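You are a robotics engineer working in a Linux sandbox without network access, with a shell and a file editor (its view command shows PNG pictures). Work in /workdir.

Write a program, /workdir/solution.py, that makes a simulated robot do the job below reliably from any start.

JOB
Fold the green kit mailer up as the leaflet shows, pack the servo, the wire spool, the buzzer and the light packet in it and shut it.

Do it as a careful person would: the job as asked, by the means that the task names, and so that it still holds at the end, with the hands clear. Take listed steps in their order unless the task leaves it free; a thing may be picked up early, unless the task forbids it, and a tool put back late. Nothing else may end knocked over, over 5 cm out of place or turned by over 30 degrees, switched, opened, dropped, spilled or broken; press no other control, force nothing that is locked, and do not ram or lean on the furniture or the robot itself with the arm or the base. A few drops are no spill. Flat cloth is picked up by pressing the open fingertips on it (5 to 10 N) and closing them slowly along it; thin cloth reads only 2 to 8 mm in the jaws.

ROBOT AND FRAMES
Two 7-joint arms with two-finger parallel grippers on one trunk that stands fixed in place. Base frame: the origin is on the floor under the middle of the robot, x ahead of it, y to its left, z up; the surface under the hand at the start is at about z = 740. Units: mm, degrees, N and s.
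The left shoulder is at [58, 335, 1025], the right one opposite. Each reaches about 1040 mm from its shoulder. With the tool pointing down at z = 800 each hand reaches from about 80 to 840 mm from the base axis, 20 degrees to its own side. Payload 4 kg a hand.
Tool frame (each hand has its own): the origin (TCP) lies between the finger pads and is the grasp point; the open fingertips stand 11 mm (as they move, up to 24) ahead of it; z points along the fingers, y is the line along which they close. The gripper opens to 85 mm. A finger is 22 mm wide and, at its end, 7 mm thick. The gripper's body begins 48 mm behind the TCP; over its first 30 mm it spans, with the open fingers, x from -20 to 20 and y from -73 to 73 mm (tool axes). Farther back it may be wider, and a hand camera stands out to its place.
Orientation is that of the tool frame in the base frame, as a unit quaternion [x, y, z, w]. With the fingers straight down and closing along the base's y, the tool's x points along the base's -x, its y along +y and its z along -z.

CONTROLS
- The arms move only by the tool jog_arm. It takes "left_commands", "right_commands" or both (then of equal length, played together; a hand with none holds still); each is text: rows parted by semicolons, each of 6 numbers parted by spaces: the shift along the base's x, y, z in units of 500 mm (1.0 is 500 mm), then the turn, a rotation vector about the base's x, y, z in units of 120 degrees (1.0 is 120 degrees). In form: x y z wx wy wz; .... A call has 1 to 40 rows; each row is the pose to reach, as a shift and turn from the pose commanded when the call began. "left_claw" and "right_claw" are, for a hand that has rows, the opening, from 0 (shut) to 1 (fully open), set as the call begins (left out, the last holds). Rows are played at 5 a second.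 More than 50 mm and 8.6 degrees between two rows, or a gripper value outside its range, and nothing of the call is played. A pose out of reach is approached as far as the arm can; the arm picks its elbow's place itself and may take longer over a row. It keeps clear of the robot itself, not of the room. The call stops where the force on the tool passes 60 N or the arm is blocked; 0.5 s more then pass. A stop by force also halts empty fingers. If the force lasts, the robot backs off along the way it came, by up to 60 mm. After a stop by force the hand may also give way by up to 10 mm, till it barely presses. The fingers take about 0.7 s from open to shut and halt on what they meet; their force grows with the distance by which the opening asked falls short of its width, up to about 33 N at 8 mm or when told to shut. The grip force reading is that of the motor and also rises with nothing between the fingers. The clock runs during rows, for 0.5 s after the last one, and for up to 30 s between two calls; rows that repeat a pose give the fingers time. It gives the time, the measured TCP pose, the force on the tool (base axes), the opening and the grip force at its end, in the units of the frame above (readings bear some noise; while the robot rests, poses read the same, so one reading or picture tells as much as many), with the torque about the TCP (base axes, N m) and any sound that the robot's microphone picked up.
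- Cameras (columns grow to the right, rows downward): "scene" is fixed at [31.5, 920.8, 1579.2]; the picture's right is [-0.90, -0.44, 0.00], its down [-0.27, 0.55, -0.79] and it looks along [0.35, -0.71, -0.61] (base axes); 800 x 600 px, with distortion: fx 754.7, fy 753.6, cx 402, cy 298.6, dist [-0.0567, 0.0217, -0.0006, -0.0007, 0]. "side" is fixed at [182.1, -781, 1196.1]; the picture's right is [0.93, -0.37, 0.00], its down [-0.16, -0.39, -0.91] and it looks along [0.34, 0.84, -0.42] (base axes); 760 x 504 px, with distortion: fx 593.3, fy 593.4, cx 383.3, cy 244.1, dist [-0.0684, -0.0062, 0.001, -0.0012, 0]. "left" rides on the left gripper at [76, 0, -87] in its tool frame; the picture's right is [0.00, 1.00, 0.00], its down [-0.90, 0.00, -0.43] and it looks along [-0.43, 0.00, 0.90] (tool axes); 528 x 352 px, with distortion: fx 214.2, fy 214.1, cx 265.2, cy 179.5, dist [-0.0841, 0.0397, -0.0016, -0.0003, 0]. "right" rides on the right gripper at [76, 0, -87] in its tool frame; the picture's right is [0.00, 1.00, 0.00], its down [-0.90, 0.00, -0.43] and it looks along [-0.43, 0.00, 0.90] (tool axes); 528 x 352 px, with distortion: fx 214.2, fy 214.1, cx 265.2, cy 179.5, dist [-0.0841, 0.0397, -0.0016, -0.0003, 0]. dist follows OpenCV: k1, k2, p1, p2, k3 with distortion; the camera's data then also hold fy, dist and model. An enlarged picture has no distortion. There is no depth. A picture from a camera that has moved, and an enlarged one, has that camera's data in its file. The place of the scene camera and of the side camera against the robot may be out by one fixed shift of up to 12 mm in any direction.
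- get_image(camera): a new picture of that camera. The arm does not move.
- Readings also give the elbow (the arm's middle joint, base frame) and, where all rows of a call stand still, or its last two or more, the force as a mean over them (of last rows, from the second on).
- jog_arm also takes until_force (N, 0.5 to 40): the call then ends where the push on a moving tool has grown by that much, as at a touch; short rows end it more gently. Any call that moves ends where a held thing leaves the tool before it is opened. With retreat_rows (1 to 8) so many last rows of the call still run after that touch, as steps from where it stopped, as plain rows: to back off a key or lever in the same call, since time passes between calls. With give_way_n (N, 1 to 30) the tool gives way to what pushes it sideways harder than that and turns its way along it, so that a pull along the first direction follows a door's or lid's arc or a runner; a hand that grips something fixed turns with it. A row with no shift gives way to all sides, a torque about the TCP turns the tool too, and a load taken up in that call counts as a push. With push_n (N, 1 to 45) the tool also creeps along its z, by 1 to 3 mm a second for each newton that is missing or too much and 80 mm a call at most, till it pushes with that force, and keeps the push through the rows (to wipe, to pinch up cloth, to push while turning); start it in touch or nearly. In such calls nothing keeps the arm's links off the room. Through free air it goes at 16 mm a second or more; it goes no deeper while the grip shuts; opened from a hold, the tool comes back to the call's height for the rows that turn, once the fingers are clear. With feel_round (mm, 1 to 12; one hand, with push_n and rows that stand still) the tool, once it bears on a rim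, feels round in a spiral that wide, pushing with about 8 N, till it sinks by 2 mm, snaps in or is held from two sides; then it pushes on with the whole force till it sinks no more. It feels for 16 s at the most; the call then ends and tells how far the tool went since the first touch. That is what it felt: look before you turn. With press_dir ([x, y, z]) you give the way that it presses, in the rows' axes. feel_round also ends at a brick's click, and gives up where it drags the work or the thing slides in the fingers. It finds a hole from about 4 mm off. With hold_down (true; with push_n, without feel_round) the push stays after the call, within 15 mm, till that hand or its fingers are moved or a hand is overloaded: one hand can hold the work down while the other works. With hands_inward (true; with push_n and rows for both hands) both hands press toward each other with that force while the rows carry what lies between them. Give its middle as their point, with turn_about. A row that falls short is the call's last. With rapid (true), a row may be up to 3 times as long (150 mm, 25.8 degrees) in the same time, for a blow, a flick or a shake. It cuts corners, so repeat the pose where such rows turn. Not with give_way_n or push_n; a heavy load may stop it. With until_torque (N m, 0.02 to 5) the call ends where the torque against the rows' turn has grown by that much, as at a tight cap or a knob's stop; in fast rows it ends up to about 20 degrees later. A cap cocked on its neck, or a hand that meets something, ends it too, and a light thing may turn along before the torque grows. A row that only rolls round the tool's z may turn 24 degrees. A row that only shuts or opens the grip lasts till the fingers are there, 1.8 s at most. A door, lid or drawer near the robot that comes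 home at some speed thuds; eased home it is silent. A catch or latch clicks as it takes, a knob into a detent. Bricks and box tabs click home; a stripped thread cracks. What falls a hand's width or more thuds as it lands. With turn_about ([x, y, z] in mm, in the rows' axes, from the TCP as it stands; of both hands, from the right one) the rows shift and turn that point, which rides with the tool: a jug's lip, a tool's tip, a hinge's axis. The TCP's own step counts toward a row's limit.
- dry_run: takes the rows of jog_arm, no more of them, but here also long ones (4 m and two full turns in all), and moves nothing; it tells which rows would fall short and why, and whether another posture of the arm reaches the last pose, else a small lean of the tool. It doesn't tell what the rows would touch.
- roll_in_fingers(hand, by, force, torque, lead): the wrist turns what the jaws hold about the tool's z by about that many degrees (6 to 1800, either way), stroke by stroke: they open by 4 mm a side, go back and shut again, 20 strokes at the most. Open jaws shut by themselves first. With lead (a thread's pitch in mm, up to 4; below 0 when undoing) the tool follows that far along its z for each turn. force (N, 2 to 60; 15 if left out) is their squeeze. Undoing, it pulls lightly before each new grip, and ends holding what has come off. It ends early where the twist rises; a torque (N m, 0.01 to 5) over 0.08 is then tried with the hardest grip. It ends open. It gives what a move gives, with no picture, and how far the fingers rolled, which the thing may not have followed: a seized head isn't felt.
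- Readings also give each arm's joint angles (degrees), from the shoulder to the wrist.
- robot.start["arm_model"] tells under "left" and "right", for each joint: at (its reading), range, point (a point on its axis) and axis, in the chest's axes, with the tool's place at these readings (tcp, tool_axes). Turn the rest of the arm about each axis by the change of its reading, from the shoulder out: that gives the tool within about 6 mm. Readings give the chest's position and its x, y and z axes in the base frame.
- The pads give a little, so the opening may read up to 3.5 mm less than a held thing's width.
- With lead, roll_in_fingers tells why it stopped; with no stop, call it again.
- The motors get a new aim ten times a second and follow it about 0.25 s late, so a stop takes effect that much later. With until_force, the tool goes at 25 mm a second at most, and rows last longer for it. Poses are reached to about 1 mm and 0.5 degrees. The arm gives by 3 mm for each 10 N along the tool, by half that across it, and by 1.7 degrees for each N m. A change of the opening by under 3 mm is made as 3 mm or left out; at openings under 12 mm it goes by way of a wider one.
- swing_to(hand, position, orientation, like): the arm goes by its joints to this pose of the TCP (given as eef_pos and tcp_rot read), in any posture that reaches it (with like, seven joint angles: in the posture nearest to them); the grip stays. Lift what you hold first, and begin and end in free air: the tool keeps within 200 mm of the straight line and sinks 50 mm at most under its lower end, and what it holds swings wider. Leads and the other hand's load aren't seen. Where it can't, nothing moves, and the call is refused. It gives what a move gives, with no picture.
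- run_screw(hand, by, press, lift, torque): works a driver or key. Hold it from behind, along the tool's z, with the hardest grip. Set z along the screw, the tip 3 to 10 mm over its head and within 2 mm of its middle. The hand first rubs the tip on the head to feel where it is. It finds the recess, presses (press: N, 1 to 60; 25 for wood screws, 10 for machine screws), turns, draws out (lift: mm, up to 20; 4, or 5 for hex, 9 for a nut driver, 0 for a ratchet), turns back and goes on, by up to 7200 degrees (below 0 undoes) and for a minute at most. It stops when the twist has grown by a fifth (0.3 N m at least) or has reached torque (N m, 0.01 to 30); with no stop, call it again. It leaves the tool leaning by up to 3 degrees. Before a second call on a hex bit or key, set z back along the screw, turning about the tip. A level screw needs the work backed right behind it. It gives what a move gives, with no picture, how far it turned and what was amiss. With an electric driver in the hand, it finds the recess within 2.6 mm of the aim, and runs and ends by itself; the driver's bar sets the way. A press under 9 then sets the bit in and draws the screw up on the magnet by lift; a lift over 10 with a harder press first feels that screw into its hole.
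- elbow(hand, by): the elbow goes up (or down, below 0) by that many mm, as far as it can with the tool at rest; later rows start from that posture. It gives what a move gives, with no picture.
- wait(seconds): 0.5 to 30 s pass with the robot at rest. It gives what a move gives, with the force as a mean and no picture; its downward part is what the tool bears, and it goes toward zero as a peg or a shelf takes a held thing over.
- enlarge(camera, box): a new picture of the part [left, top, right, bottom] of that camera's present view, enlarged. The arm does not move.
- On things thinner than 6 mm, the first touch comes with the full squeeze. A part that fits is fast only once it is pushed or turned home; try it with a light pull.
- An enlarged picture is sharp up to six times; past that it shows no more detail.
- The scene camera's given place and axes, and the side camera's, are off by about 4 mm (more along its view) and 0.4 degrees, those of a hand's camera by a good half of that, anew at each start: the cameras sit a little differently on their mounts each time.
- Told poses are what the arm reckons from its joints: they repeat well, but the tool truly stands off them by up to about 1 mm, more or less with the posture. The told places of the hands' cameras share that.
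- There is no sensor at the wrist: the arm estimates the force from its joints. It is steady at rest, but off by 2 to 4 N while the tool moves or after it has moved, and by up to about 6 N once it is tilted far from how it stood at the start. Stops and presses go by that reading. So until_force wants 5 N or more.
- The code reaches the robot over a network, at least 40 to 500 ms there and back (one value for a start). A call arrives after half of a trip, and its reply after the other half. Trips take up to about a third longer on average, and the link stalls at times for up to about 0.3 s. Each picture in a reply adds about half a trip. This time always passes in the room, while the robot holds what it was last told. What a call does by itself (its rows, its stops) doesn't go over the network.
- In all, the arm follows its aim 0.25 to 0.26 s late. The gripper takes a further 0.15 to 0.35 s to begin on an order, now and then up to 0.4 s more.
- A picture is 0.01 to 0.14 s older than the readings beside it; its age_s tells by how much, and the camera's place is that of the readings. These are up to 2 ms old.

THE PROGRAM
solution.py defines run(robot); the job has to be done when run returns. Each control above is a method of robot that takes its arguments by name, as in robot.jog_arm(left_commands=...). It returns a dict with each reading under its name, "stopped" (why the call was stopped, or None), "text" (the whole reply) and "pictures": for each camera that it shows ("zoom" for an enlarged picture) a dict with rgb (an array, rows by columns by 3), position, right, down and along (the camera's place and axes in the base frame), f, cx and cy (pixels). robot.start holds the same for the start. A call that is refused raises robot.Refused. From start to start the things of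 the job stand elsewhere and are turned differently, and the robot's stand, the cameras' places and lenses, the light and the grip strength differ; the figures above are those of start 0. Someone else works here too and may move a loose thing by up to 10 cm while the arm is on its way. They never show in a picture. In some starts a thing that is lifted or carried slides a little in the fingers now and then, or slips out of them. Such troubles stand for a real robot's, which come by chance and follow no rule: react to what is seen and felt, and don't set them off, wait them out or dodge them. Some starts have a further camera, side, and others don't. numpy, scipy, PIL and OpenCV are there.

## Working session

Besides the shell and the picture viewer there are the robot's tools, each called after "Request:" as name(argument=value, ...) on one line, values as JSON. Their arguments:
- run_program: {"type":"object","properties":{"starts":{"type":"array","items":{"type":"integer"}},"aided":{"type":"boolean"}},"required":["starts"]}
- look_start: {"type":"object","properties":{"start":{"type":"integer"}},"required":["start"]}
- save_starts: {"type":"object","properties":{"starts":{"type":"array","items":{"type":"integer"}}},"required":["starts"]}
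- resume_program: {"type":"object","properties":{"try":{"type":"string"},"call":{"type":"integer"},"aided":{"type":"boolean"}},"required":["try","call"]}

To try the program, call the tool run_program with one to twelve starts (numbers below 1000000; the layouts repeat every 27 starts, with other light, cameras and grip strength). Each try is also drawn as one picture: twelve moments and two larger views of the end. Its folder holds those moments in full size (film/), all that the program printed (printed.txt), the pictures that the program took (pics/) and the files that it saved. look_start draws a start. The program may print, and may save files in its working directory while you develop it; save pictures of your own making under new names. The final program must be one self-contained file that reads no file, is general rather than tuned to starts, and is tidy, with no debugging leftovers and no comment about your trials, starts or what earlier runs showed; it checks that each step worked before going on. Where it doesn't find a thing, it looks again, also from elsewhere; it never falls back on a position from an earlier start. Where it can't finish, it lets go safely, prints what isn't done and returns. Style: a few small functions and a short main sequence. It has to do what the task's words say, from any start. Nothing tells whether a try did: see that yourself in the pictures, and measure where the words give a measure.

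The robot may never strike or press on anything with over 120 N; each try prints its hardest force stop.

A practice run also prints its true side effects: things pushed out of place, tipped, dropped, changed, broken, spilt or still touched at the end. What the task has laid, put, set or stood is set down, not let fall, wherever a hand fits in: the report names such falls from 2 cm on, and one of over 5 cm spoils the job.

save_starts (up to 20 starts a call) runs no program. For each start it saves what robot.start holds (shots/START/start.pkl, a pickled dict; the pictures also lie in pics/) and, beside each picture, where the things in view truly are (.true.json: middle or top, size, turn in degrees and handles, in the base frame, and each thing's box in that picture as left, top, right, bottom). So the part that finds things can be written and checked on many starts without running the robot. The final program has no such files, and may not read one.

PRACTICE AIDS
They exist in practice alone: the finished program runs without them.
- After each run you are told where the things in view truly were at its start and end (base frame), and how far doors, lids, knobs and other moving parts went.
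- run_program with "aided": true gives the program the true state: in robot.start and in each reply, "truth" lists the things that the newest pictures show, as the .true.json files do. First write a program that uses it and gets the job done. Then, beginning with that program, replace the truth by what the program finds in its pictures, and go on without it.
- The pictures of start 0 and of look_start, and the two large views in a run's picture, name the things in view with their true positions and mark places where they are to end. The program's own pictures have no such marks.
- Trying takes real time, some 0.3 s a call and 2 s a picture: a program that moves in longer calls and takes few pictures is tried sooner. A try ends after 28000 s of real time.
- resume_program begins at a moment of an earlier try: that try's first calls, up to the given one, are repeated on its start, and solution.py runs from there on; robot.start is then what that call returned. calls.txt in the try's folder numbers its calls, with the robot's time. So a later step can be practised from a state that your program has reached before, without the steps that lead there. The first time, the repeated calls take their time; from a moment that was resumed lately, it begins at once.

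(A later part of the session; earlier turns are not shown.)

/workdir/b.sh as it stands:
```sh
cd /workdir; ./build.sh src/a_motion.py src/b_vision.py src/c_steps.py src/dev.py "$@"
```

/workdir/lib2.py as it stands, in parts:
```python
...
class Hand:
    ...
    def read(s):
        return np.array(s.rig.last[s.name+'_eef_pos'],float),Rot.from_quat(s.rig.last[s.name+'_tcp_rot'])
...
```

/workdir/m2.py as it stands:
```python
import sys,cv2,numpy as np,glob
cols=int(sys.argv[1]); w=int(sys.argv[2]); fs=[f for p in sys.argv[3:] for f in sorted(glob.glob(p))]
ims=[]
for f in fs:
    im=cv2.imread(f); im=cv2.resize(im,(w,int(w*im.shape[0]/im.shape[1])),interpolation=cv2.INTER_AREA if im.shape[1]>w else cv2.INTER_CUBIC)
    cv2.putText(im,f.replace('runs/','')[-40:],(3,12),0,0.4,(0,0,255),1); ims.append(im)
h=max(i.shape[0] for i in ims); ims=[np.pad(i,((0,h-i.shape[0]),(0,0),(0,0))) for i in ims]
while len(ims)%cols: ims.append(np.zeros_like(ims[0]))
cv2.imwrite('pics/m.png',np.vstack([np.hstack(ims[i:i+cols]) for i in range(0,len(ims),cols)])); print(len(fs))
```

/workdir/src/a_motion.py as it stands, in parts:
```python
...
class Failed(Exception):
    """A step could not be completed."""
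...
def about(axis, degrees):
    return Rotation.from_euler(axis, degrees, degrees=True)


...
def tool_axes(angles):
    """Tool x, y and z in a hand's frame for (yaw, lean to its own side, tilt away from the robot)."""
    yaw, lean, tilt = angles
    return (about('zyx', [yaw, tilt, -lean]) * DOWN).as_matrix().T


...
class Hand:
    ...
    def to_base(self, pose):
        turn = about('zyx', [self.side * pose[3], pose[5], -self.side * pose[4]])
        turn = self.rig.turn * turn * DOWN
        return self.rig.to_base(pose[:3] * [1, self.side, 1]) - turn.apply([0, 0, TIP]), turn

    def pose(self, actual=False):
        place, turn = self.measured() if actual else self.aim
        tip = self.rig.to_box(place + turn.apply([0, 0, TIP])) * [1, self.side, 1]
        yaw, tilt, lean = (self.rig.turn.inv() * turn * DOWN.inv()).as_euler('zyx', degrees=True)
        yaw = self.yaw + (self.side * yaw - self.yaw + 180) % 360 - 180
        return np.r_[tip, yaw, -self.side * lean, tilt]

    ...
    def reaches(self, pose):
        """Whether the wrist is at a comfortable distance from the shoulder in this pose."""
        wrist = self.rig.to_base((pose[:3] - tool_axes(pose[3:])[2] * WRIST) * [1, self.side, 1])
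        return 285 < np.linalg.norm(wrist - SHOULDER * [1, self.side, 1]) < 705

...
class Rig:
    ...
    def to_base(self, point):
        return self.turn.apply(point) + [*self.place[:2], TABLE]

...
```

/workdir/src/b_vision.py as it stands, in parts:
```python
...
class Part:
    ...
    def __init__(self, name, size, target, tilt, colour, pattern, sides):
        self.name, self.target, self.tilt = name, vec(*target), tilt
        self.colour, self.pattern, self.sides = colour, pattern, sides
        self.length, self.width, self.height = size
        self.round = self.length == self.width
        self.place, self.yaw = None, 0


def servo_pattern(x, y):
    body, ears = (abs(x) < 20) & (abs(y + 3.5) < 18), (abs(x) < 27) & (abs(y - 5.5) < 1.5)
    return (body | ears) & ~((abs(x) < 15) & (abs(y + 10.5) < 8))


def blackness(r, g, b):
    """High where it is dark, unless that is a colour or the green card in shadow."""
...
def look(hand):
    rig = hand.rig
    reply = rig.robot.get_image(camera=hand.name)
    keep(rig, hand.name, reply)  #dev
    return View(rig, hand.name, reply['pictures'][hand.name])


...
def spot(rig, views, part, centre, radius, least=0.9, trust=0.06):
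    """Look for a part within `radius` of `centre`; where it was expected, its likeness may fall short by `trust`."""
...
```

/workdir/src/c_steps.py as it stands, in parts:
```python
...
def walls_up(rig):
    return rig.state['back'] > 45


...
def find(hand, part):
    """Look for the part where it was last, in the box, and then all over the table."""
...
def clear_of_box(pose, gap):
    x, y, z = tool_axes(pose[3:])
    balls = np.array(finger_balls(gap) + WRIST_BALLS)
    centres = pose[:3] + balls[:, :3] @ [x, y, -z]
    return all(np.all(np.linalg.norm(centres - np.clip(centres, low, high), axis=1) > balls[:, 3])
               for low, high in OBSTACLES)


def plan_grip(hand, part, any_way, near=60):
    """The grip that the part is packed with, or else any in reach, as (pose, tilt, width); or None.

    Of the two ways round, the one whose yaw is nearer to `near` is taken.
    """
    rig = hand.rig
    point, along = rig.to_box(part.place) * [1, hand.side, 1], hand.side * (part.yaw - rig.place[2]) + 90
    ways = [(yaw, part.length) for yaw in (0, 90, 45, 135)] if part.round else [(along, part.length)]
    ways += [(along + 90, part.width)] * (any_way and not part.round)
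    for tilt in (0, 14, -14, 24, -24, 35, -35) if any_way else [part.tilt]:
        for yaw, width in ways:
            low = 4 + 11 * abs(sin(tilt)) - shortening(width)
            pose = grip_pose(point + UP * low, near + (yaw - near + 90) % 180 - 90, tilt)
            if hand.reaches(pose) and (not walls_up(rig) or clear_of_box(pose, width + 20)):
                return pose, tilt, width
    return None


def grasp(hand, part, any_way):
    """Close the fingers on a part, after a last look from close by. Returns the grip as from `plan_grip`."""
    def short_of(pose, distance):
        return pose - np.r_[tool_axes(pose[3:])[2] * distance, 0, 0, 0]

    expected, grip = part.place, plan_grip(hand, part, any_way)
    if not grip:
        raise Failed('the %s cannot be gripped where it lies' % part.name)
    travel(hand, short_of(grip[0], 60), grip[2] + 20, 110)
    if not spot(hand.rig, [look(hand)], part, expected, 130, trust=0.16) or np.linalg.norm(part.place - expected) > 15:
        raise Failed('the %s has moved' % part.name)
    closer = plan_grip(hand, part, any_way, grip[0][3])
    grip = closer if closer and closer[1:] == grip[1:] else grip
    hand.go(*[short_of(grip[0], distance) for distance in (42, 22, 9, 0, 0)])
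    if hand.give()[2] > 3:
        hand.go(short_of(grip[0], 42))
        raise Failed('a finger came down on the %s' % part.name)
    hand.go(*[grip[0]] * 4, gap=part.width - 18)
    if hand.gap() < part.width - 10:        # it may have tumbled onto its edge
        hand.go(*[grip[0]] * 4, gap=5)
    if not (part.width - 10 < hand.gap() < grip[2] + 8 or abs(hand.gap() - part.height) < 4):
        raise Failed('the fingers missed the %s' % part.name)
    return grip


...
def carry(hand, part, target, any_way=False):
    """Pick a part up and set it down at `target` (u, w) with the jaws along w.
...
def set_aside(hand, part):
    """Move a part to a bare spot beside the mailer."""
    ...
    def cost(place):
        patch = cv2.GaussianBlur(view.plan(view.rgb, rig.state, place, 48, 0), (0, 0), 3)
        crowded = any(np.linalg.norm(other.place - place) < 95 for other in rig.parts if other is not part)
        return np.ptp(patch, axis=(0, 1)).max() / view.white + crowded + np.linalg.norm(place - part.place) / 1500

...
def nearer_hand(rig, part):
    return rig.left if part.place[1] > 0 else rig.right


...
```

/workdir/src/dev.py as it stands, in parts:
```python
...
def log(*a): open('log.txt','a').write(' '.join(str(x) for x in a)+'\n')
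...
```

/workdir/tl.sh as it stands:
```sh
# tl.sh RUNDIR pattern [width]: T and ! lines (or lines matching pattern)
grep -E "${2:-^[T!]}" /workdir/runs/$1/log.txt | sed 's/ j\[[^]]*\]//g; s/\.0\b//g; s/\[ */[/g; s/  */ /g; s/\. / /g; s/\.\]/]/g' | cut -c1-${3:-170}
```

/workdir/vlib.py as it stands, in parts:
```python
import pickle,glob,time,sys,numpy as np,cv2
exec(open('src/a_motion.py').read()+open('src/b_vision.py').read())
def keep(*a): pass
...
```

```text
truly, parts that move: green kit mailer right inner wall turns from 90 (shut) to 0 (open) degrees: 0 at the start, 0 to 109.9 on the way, 91.8 at the end; green kit mailer right back ear turns from 90 (shut) to 0 (open) degrees: 0 at the start, -72.4 to 141.8 on the way, 89.5 at the end; green kit mailer right lid wing turns from 90 (shut) to 0 (open) degrees: 0 at the start, 0 to 158.5 on the way, 91.1 at the end; green kit mailer left outer wall turns from 90 (shut) to 0 (open) degrees: -0 at the start, -0.1 to 90.4 on the way, 89.6 at the end; green kit mailer left wall top turns from 90 (shut) to 0 (open) degrees: 0 at the start, -0.6 to 99 on the way, 94.4 at the end; green kit mailer right wall top turns from 90 (shut) to 0 (open) degrees: 0 at the start, -0.4 to 90.2 on the way, 87.5 at the end; green kit mailer left inner wall turns from 90 (shut) to 0 (open) degrees: 0 at the start, 0 to 99.9 on the way, 84.9 at the end; green kit mailer left back ear turns from 90 (shut) to 0 (open) degrees: 0 at the start, -72.4 to 142.6 on the way, 89.5 at the end
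Trouble: forced at squeezed
The mailer is folded, packed and shut.

start 13: the program ran to its end; ended at 957 s after 418 calls; force stops 0; side effects: none; picture: runs/069_start13/film.png
truly, at the start (base frame, mm): green kit mailer middle [397.0, 135.0, 741.0], turned -55.0 degrees; servo middle [500.0, 412.0, 749.0], turned -111.0 degrees; green kit mailer inside top [400.0, 137.0, 743.0], turned -55.0 degrees; wire spool middle [376.0, 378.0, 750.0], turned 20.0 degrees; buzzer middle [496.0, -224.0, 748.0], turned -34.0 degrees; light packet middle [552.0, -138.0, 749.0], turned -62.0 degrees; green kit mailer right inner wall middle [512.0, -28.0, 741.0], turned to 0.0 degrees (shut 90.0, open 0.0); green kit mailer right wall top middle [492.0, 0.0, 741.0], turned to 0.0 degrees (shut 90.0, open 0.0); green kit mailer right outer wall middle [472.0, 28.0, 741.0], turned to -0.0 degrees (shut 90.0, open 0.0); leaflet middle [750.0, 27.0, 873.0], turned -96.0 degrees; green kit mailer right front ear middle [395.0, -13.0, 741.0], turned to -0.0 degrees (shut 90.0, open 0.0); green kit mailer right back ear middle [537.0, 87.0, 741.0], turned to 0.0 degrees (shut 90.0, open 0.0); green kit mailer left lid wing middle [476.0, 326.0, 741.0], turned to 0.0 degrees (shut 90.0, open 0.0); green kit mailer tuck flap middle [607.0, 283.0, 741.0], turned to -0.0 degrees (shut 90.0, open 0.0); green kit mailer lid middle [539.0, 235.0, 741.0], turned to -0.0 degrees (shut 90.0, open 0.0); green kit mailer left back ear middle [398.0, 283.0, 741.0], turned to 0.0 degrees (shut 90.0, open 0.0)
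truly, at the end (base frame, mm): green kit mailer middle [448.0, -10.0, 741.0], turned -88.0 degrees; servo middle [475.0, -43.0, 752.0], turned -88.0 degrees; green kit mailer inside top [452.0, -10.0, 743.0], turned -88.0 degrees; wire spool middle [475.0, 20.0, 753.0], turned -70.0 degrees; buzzer middle [424.0, 36.0, 751.0], turned -31.0 degrees; light packet middle [426.0, -33.0, 752.0], turned -88.0 degrees; green kit mailer right wall top middle [450.0, -105.0, 805.0], turned to 82.5 degrees (shut 90.0, open 0.0); green kit mailer left wall top middle [445.0, 85.0, 804.0], turned to 94.1 degrees (shut 90.0, open 0.0); green kit mailer right outer wall middle [450.0, -108.0, 773.0], turned to 89.6 degrees (shut 90.0, open 0.0); green kit mailer left outer wall middle [445.0, 89.0, 773.0], turned to 89.6 degrees (shut 90.0, open 0.0); green kit mailer right front ear middle [418.0, -106.0, 772.0], turned to 89.5 degrees (shut 90.0, open 0.0); green kit mailer right inner wall middle [450.0, -101.0, 774.0], turned to 96.8 degrees (shut 90.0, open 0.0); green kit mailer left front ear middle [413.0, 84.0, 772.0], turned to 89.5 degrees (shut 90.0, open 0.0); green kit mailer right lid wing middle [451.0, -96.0, 779.0], turned to 91.6 degrees (shut 90.0, open 0.0); green kit mailer left inner wall middle [445.0, 82.0, 773.0], turned to 85.2 degrees (shut 90.0, open 0.0); green kit mailer left lid wing middle [446.0, 77.0, 779.0], turned to 91.4 degrees (shut 90.0, open 0.0)
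truly, parts that move: green kit mailer right inner wall turns from 90 (shut) to 0 (open) degrees: 0 at the start, 0 to 109.4 on the way, 96.8 at the end; green kit mailer right wall top turns from 90 (shut) to 0 (open) degrees: 0 at the start, -0.4 to 86 on the way, 82.5 at the end; green kit mailer right outer wall turns from 90 (shut) to 0 (open) degrees: -0 at the start, -0.1 to 90.4 on the way, 89.6 at the end; green kit mailer right front ear turns from 90 (shut) to 0 (open) degrees: -0 at the start, -51.4 to 143.9 on the way, 89.5 at the end; green kit mailer right back ear turns from 90 (shut) to 0 (open) degrees: 0 at the start, -68.6 to 141.6 on the way, 89.5 at the end; green kit mailer left lid wing turns from 90 (shut) to 0 (open) degrees: 0 at the start, 0 to 158.2 on the way, 91.4 at the end; green kit mailer tuck flap turns from 90 (shut) to 0 (open) degrees: -0 at the start, -0.6 to 114.5 on the way, 88.3 at the end; green kit mailer lid turns from 90 (shut) to 0 (open) degrees: -0 at the start, -11.8 to 91.3 on the way, 91.3 at the end
Trouble: forced at creased
Trouble: the mailer is not seen
The mailer is folded, packed and shut.

start 14: the program ran to its end; ended at 997 s after 409 calls; force stops 0; side effects: none; picture: runs/069_start14/film.png
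truly, at the start (base frame, mm): green kit mailer middle [409.0, -39.0, 741.0], turned -70.0 degrees; servo middle [549.0, 329.0, 749.0], turned 139.0 degrees; green kit mailer inside top [412.0, -38.0, 743.0], turned -70.0 degrees; wire spool middle [484.0, 199.0, 750.0], turned 64.0 degrees; buzzer middle [595.0, -292.0, 748.0], turned -168.0 degrees; light packet middle [345.0, -289.0, 749.0], turned 68.0 degrees; green kit mailer left lid wing middle [534.0, 125.0, 741.0], turned to 0.0 degrees (shut 90.0, open 0.0); green kit mailer left back ear middle [448.0, 103.0, 741.0], turned to 0.0 degrees (shut 90.0, open 0.0); green kit mailer right inner wall middle [478.0, -226.0, 741.0], turned to 0.0 degrees (shut 90.0, open 0.0); green kit mailer right wall top middle [466.0, -194.0, 741.0], turned to 0.0 degrees (shut 90.0, open 0.0); green kit mailer right outer wall middle [454.0, -161.0, 741.0], turned to -0.0 degrees (shut 90.0, open 0.0); green kit mailer lid middle [572.0, 21.0, 741.0], turned to -0.0 degrees (shut 90.0, open 0.0); green kit mailer right back ear middle [532.0, -122.0, 741.0], turned to 0.0 degrees (shut 90.0, open 0.0); green kit mailer tuck flap middle [650.0, 50.0, 741.0], turned to -0.0 degrees (shut 90.0, open 0.0); green kit mailer back wall middle [491.0, -9.0, 741.0], turned to -0.0 degrees (shut 90.0, open 0.0); green kit mailer left wall top middle [352.0, 115.0, 741.0], turned to 0.0 degrees (shut 90.0, open 0.0)
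truly, at the end (base frame, mm): green kit mailer middle [451.0, -8.0, 741.0], turned -94.0 degrees; servo middle [475.0, -35.0, 752.0], turned 89.0 degrees; green kit mailer inside top [455.0, -9.0, 743.0], turned -94.0 degrees; wire spool middle [479.0, 20.0, 753.0], turned 61.0 degrees; buzzer middle [430.0, 30.0, 751.0], turned -169.0 degrees; light packet middle [425.0, -34.0, 752.0], turned 86.0 degrees; green kit mailer left wall top middle [457.0, 87.0, 804.0], turned to 94.7 degrees (shut 90.0, open 0.0); green kit mailer right wall top middle [445.0, -103.0, 805.0], turned to 80.7 degrees (shut 90.0, open 0.0); green kit mailer left outer wall middle [457.0, 90.0, 773.0], turned to 89.6 degrees (shut 90.0, open 0.0); green kit mailer right outer wall middle [445.0, -107.0, 773.0], turned to 89.6 degrees (shut 90.0, open 0.0); green kit mailer left front ear middle [425.0, 88.0, 772.0], turned to 89.5 degrees (shut 90.0, open 0.0); green kit mailer left inner wall middle [456.0, 83.0, 773.0], turned to 84.7 degrees (shut 90.0, open 0.0); green kit mailer right inner wall middle [445.0, -100.0, 775.0], turned to 98.6 degrees (shut 90.0, open 0.0); green kit mailer left lid wing middle [457.0, 77.0, 779.0], turned to 93.5 degrees (shut 90.0, open 0.0); green kit mailer right front ear middle [413.0, -101.0, 772.0], turned to 89.5 degrees (shut 90.0, open 0.0); green kit mailer left back ear middle [487.0, 85.0, 771.0], turned to 89.5 degrees (shut 90.0, open 0.0)
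truly, parts that move: green kit mailer left lid wing turns from 90 (shut) to 0 (open) degrees: 0 at the start, 0 to 161.1 on the way, 93.5 at the end; green kit mailer left back ear turns from 90 (shut) to 0 (open) degrees: 0 at the start, -44.1 to 143 on the way, 89.5 at the end; green kit mailer right inner wall turns from 90 (shut) to 0 (open) degrees: 0 at the start, 0 to 110.1 on the way, 98.6 at the end; green kit mailer right wall top turns from 90 (shut) to 0 (open) degrees: 0 at the start, -0.5 to 82.7 on the way, 80.7 at the end; green kit mailer right outer wall turns from 90 (shut) to 0 (open) degrees: -0 at the start, -0.1 to 90.5 on the way, 89.6 at the end; green kit mailer lid turns from 90 (shut) to 0 (open) degrees: -0 at the start, -11.5 to 91.2 on the way, 91.2 at the end; green kit mailer right back ear turns from 90 (shut) to 0 (open) degrees: 0 at the start, -44.1 to 141.1 on the way, 89.5 at the end; green kit mailer tuck flap turns from 90 (shut) to 0 (open) degrees: -0 at the start, -0.5 to 115.7 on the way, 88.4 at the end
The mailer is folded, packed and shut.
```

```bash
cd /workdir && ./tl.sh 069_start1 '^[.TP!S]' 150 | awk '$2>=50 && $2<=105' | tail -36; ls runs/069_start1 | grep jpg | tail -14 | tr '\n' ' '
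```

```text
P 50 s012 ser 0.97 (312 316 171) err[0 -1] -1
T 64 servo : box 321 -24 yaw 26; ser(201 382 9)
P 66 s013 ser 0.96 (560 354 180) err[-1 -1] 0
S 66 call 31 move the wire spool aside
P 68 s014 wir 0.98 (492 276 0) err[0 0]
P 71 s015 wir 0.98 (492 276 0) err[0 0]
! 76 TROUBLE make_room the fingers missed the wire spool
P 92 s016 wir 0.97 (542 298 0) err[0 0]
P 94 s017 wir 0.97 (542 298 0) err[0 0]
! 97 TROUBLE make_room a finger came down on the wire spool
s012_make_room_l.jpg s013_make_room_l.jpg s014_make_room_l.jpg s015_make_room_l.jpg s016_make_room_l.jpg s017_make_room_l.jpg s018_make_room_l.jpg s019_make_room_l.jpg s020_make_room_l.jpg s021_make_room_l.jpg s022_make_room_l.jpg s023_make_room_l.jpg s024_make_room_l.jpg s025_make_room_l.jpg 
```

```bash
cd /workdir && grep -E "^[.TP!] (6[6-9]|7[0-9]|8[0-9]|9[0-9]) " runs/069_start1/log.txt | sed 's/  */ /g; s/\[ /[/g' | cut -c1-150; python3 m2.py 2 528 runs/069_start1/s015_make_room_l.jpg runs/069_start1/s017_make_room_l.jpg
```

```text
. 66 travel l 200.4 382.2 130.4 0 0 0 F[2 0 2] e[0.4 0. 0.4] g85 j[-36 49 -61 87 45 71 147]
P 66 s013 ser 0.96 (560 354 180) err[-1. -1.] 0
. 68 travel l 131.7 303.4 130.0 0 0 0 F[1 2 0] e[-0.3 0.2 0. ] g85 j[-31 43 -63 100 42 64 134]
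P 68 s014 wir 0.98 (492 276 0) err[0. 0.]
. 71 travel l 131.4 303.1 60.7 0 0 0 F[0 1 0] e[-0.6 -0.1 0.2] g68 j[-28 48 -57 105 49 56 129]
P 71 s015 wir 0.98 (492 276 0) err[0. 0.]
. 72 grasp l 131.9 302.9 0.0 0 0 0 F[0 1 1] e[-0.1 -0.3 -0.5] g68 j[-24 54 -50 107 56 48 124]
. 74 grasp l 131.9 302.9 0.1 0 0 0 F[0 1 1] e[-0.1 -0.3 -0.4] g30 j[-24 54 -50 107 56 48 124]
. 76 grasp l 132.0 302.9 0.1 0 0 0 F[0 1 1] e[-0. -0.3 -0.4] g6 j[-24 54 -50 107 56 48 124]
! 76 TROUBLE make_room the fingers missed the wire spool
. 78 retreat r -10.2 150.3 120.2 -0 -0 -0 F[0 0 -1] e[-0.2 0.3 0.2] g24 j[-22 37 -74 120 44 57 105]
. 80 retreat r -11.0 150.7 230.7 -0 0 -0 F[-1 0 -2] e[-0.3 0.6 0.5] g24 j[-34 30 -88 109 32 73 116]
. 82 park r -10.0 255.5 160.8 -0 35 0 F[0 -1 -2] e[-0. 0.5 0.8] g24 j[-76 66 -99 123 39 60 142]
. 83 park r -10.3 255.3 160.5 -0 35 0 F[0 -1 -2] e[0. 0. 0.] g24 j[-76 66 -99 123 39 60 142]
. 84 retreat l 132.0 303.0 0.3 0 0 0 F[2 0 1] e[-0. -0.2 -0.2] g30 j[-24 54 -50 107 56 48 124]
. 86 retreat l 131.9 303.1 110.7 0 0 0 F[1 1 1] e[-0.3 0.1 0.4] g30 j[-30 44 -62 102 44 62 133]
. 89 park l -10.0 254.8 160.5 -0 35 -0 F[0 1 2] e[-0. -0.2 0.5] g30 j[-70 54 -90 126 28 45 147]
. 92 travel l 132.1 303.4 130.0 -0 -0 -0 F[2 1 1] e[0.1 0.2 0. ] g85 j[-31 43 -64 100 43 64 134]
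P 92 s016 wir 0.97 (542 298 0) err[0. 0.]
. 94 travel l 181.3 324.9 60.6 -0 -0 -0 F[0 1 0] e[-0.7 -0.3 0.1] g68 j[-28 52 -56 95 50 61 136]
P 94 s017 wir 0.97 (542 298 0) err[0. 0.]
. 96 grasp l 182.6 325.2 4.6 0 -1 -0 F[-2 0 9] e[0.6 -0. 4.1] g69 j[-26 57 -52 98 55 54 132]
. 97 grasp l 181.7 325.4 42.6 0 -0 -0 F[1 1 1] e[-0.3 0.1 0.1] g68 j[-27 54 -55 96 51 58 135]
! 97 TROUBLE make_room a finger came down on the wire spool
. 99 retreat l 181.8 325.1 42.8 -0 -0 -0 F[1 1 1] e[-0.2 -0.2 0.3] g85 j[-27 54 -55 96 51 58 135]
2
```

View /workdir/pics/m.png

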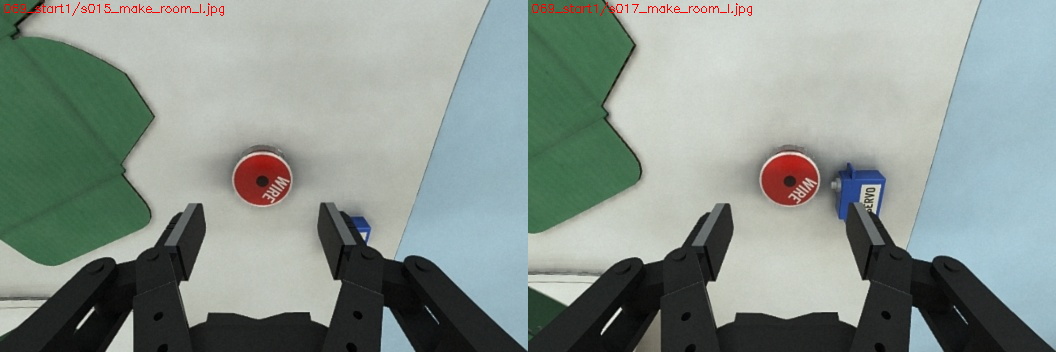

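```bash
cd /workdir && ./tl.sh 069_start3 '^[TV!]' 170 | awk '$2>=215' | head -24; for s in 6 8 13; do ./tl.sh 069_start$s '^[V!]' 150 | grep -A3 "forced"; done; grep -h -E "press l [-0-9.]+ 20[0-9.]+ [-0-9.]+ 27[01] [789]" runs/069_start{0,8,14}/log.txt | sed 's/ j\[[^]]*\]//g'
```

```text
! PLAN {('70', 1): (40, 0, 10)}
T 227 pried : box 330 6 yaw -1; FW 91; RFE -28; LFE -28; L 6
T 236 pried : box 331 6 yaw -1; RLW 7; FW 91; BW 29; L 26; RFE -28; LFE -28
T 246 pried : box 331 6 yaw -1; RLW 7; FW 91; BW 30; L 25; RFE -28; LFE -28
T 255 pried : box 331 6 yaw -1; RLW 7; FW 91; BW 30; L 26; RFE -28; LFE -28
T 262 70 : box 331 5 yaw -1; RLW 5; FW 91; BW 62; RFE -28; L 25; LFE -28
! 262 TROUBLE raise_back forced at 70
V 291 s033 q0.32 (344.1 4.4 -1) err(8.1 -0.6 0) FW156 BW-13 L22 TF-3 LFE-51[-28] LBE-3 RFE-16[-28] RBE-2
V 291 s034 q0.37 (350.9 10.8 4.1) err(14.9 5.8 5.1) FW80 BW-12 L20 TF-9 LFE-0[-28] LBE-1 RFE-23[-28] RBE-15[0]
! 291 TROUBLE raise_back the mailer is not seen
V 325 s040 q0.34 (344.4 4.2 -1) err(8.4 -0.8 -0) FW157 BW-13 L23 TF-5 LFE-47[-28] LBE-12[0] RFE-25[-28] RBE-0
V 325 s041 q0.36 (347.8 20.2 0.2) err(11.8 15.2 1.2) FW106 BW-3 L6 TF6 LFE-2[-28] LBE-9[0] RFE-19[-28] RBE-15[0]
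! 325 TROUBLE raise_back the mailer is not seen
V 357 s047 q0.40 (338.1 3.5 -0.9) err(2.1 -1.5 0.1) FW92 BW-9 L20 TF-6 LFE-0[-28] LBE-11[0] RFE-1[-28] RBE1
V 357 s048 q0.47 (346.4 9.1 -0.9) err(10.4 4.1 0.1) FW150 BW16 L-24 TF30 LFE-23[-28] LBE-20[0] RFE-24[-28] RBE-16[0]
V 379 s049 q0.80 (331.3 3.7 -0.9) err(0.3 -1.3 0.1) FW90 BW28[22] L-4[8] TF21 LFE-23[-28] LBE-9[0] RFE-28 RBE-1
! 379 TROUBLE raise_back the mailer has moved
V 388 s050 q0.60 (347.4 18.9 -0.7) err(11.4 13.9 0.3) FW161 BW4 L-6 TF12 LFE-24[-28] LBE-10[0] RFE-28 RBE3
V 395 s051 q0.91 (331.2 3.5 -0.7) err(-0.8 -1.5 0.3) FW90 BW23 L6 TF2 LFE-24[-28] LBE-1 RFE-28 RBE-0
! 395 TROUBLE raise_back the mailer has moved
V 405 s052 q0.60 (347.8 20.8 -0.6) err(10.8 15.8 0.4) FW160 BW-2 L5 TF4 LFE-25 LBE-9[0] RFE-28 RBE2
V 413 s053 q0.92 (331.7 3.8 -0.8) err(-0.3 -1.2 0.2) FW89 BW21 L7 TF-0 LFE-25 LBE-0 RFE-28 RBE-1
! 413 TROUBLE raise_back the mailer has moved
! 252 TROUBLE raise_back forced at 133
! 265 retreat l 0 202.2 -0.4 269 8 0 F[1 1 -1] e[0 1.3 17.2] g85
V 287 s032 q0.85 (372 -1.3 -0.5) err(-0 -0.3 0.5) FW91 BW66 L9 LFE-26 RFE-26
V 287 s033 q0.90 (372.2 -2.3 -0.6) err(0.2 -1.3 0.4) FW90 BW66 L9 LFE-25 RFE-25
! 236 TROUBLE raise_back forced at switched
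V 272 s035 q0.87 (374.5 -1.3 1.2) err(0.5 -0.3 0.2) FW91 BW31 L-4 TF9 LFE-27 LBE-3 RFE-28 RBE-3
V 272 s036 q0.92 (373.9 -1.6 1.2) err(-0.1 -0.6 0.2) FW90 BW29 L-0 TF4 LFE-26 LBE-1 RFE-27 RBE-3[0]
V 283 s037 q0.86 (373.9 -1.9 1.2) err(-0.1 -0.9 0.2) FW91 BW28 L1 TF2 LFE-26 LBE-1 RFE-27 RBE-3
! 801 TROUBLE crease_flap forced at creased
! 807 park r -27.9 109.1 232.2 90 0 -62 F[2 -1 1] e[0 0 0] g27 right hand out of reach, approached as far as the arm can: row 2 (row 2: joint 4 at its
! 831 park l -10.7 254.9 160.4 -0 5 -13 F[-2 -1 2] e[-0.7 -0.1 0.4] g0 r -9.4 254 159.8 0 1 -15 F[2 2 0] e[0 0 0] g0 right hand out of reach, approach
V 837 s082 q0.89 (450.2 -9.3 2) err(0.2 -0.3 0) L0 TF37 LLW90 RLW92
. 202 press l 0.7 203.6 -3.2 270 8 0 F[-6  7 53] e[ 0.7  2.9 17.4] g65
. 236 press l 0.4 201.0 -7.7 270 8 0 F[-2  2 31] e[ 0.4  0.2 12.9] g77
. 312 press l -0.5 200.4 -11.1 270 8 0 F[-4  1 23] e[-0.5 -0.4  9.5] g83
. 314 press l -0.1 200.1 -14.4 270 8 -0 F[-4  4 33] e[-0.1  0.3 12.7] g88
. 233 press l -0.4 201.4 -7.7 270 8 0 F[-7  4 30] e[-0.4  0.7 12.9] g76
. 302 press l 0.3 201.5 -6.8 270 8 0 F[-2  2 33] e[ 0.3  0.7 13.8] g74
```

```bash
cd /workdir && python3 - <<'P'
s=open('src/b_vision.py').read()
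old="""        self.place, self.yaw = None, 0

"""
new="""        self.place, self.yaw = None, 0

    def covers(self, points):
        \"\"\"Whether any of these points in the base frame is over the part, or nearly so.\"\"\"
        x, y, _ = abs(about('z', -self.yaw).apply(points - self.place)).T
        beyond = np.hypot(x, y) - self.length / 2 if self.round else np.maximum(x - self.length / 2, y - self.width / 2)
        return beyond.min() < 3

"""
assert s.count(old)==1; s=s.replace(old,new)
open('src/b_vision.py','w').write(s)

s=open('src/c_steps.py').read()
old="""def plan_grip(hand, part, any_way, near=60):
"""
new="""def others(rig, part):
    return [other for other in rig.parts if other is not part]


def clear_of_parts(hand, part, pose, width):
    \"\"\"Whether the fingertips have room on both sides of the part.\"\"\"
    room = [(x, side * (width / 2 + out), -back)
            for x in (-11, 0, 11) for side in (-1, 1) for out in (3, 11, 19) for back in (0, 20)]
    points = hand.rig.to_base((pose[:3] + room @ tool_axes(pose[3:])) * [1, hand.side, 1])
    return not any(other.covers(points) for other in others(hand.rig, part))


"""+old
assert old in s; s=s.replace(old,new)
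old="""            if hand.reaches(pose) and (not walls_up(rig) or clear_of_box(pose, width + 20)):
"""
new="""            clear = clear_of_parts(hand, part, pose, width) and (not walls_up(rig) or clear_of_box(pose, width + 20))
            if clear and hand.reaches(pose):
"""
assert old in s; s=s.replace(old,new)
old="""    expected, grip = part.place, plan_grip(hand, part, any_way)
"""
new="""    rig, expected, grip = hand.rig, part.place, plan_grip(hand, part, any_way)
"""
assert old in s; s=s.replace(old,new)
old="""    if not spot(hand.rig, [look(hand)], part, expected, 130, trust=0.16) or np.linalg.norm(part.place - expected) > 15:
        raise Failed('the %s has moved' % part.name)
    closer = plan_grip(hand, part, any_way, grip[0][3])
    grip = closer if closer and closer[1:] == grip[1:] else grip
"""
new="""    views = [look(hand)]
    if not spot(rig, views, part, expected, 130, trust=0.16) or np.linalg.norm(part.place - expected) > 15:
        raise Failed('the %s has moved' % part.name)
    for other in others(rig, part):
        spot(rig, views, other, expected, 90)
    closer = plan_grip(hand, part, any_way, grip[0][3])
    grip = closer if closer and closer[1:] == grip[1:] else grip
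    if not clear_of_parts(hand, part, grip[0], grip[2]):
        raise Failed('another part lies close to the %s' % part.name)
"""
assert old in s; s=s.replace(old,new)
old="""        crowded = any(np.linalg.norm(other.place - place) < 95 for other in rig.parts if other is not part)
"""
new="""        crowded = any(np.linalg.norm(other.place - place) < 95 for other in others(rig, part))
"""
assert old in s; s=s.replace(old,new)
open('src/c_steps.py','w').write(s)
P
./tl.sh 069_start14 '^[V!]' 130 | awk '$2>=225 && $2<=330'
grep -h -E "TROUBLE.*(has moved|missed|came down)" -B1 -A3 runs/0[4-6]*_start*/log.txt | grep -c TROUBLE
```

```text
V 245 s028 q0.88 (366.1 -2.3 -0.7) err(1.1 -1.3 0.3) FW90 BW61 L7 TF4 LFE-27 LBE-1 RFE-28 RBE-1
! 271 raise_back l -0.6 208.3 39.1 272 8 -0 F[0 1 -2] e[0 0 0] g61 stopped in row 3 (left hand): the held thing left the tool; the
V 282 s030 q0.77 (329 3.3 -9.6) err(1 -0.7 0.4) FW91 BW60 L8 TF0 LFE-28 LBE-1 RFE-29 RBE-1
! 282 CHECK FAILED raise_back
V 282 s031 q0.79 (329.3 2.1 -9.6) err(1.3 -1.9 0.4) FW91 BW60 L8 TF-0 LFE-28 LBE-0 RFE-28 RBE-1
V 302 s032 q0.79 (329.5 2.9 -9.7) err(1.5 -1.1 0.3) FW90 BW60 L8 TF1 LFE-28 LBE0 RFE-28 RBE-1
32
```

```bash
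cd /workdir && cat > x_near.py <<'P'
YAW=[None]
_gp=grip_pose
def grip_pose(point,yaw,tilt):
    return _gp(point, YAW[0] if sys._getframe(1).f_code.co_name=='carry' and YAW[0] is not None else yaw, tilt)
def crowd(rig,a,b):
    hand=nearer_hand(rig,a)
    find(hand,a); find(hand,b)
    pose=plan_grip(hand,a,True)[0]; y=tool_axes(pose[3:])[1]; y=y*np.sign(y[1]+1e-3)
    t=pose[:2]+y[:2]*(a.length/2+b.width/2+7)
    YAW[0]=60+(pose[3]+90-60+90)%180-90
    try: carry(hand,b,t,True)
    finally: YAW[0]=None
    if b.name=='light packet': b.place=b.place+[0,300,0]
    else: find(hand,b)
    return True
def again(rig,a):
    hand=nearer_hand(rig,a); find(hand,a); log('!','strict',plan_grip(hand,a,False) is not None,'any',np.round(plan_grip(hand,a,True)[0]))
    set_aside(hand,a); find(hand,a); return True
def select(rig, steps):
    s,w,b,l=rig.parts
    return steps[:5]+[('c',crowd,rig,s,w),('a',again,rig,s),('c',crowd,rig,b,l),('a',again,rig,b)]
P
./b.sh x_near.py
```

```text
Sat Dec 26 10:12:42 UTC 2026
```

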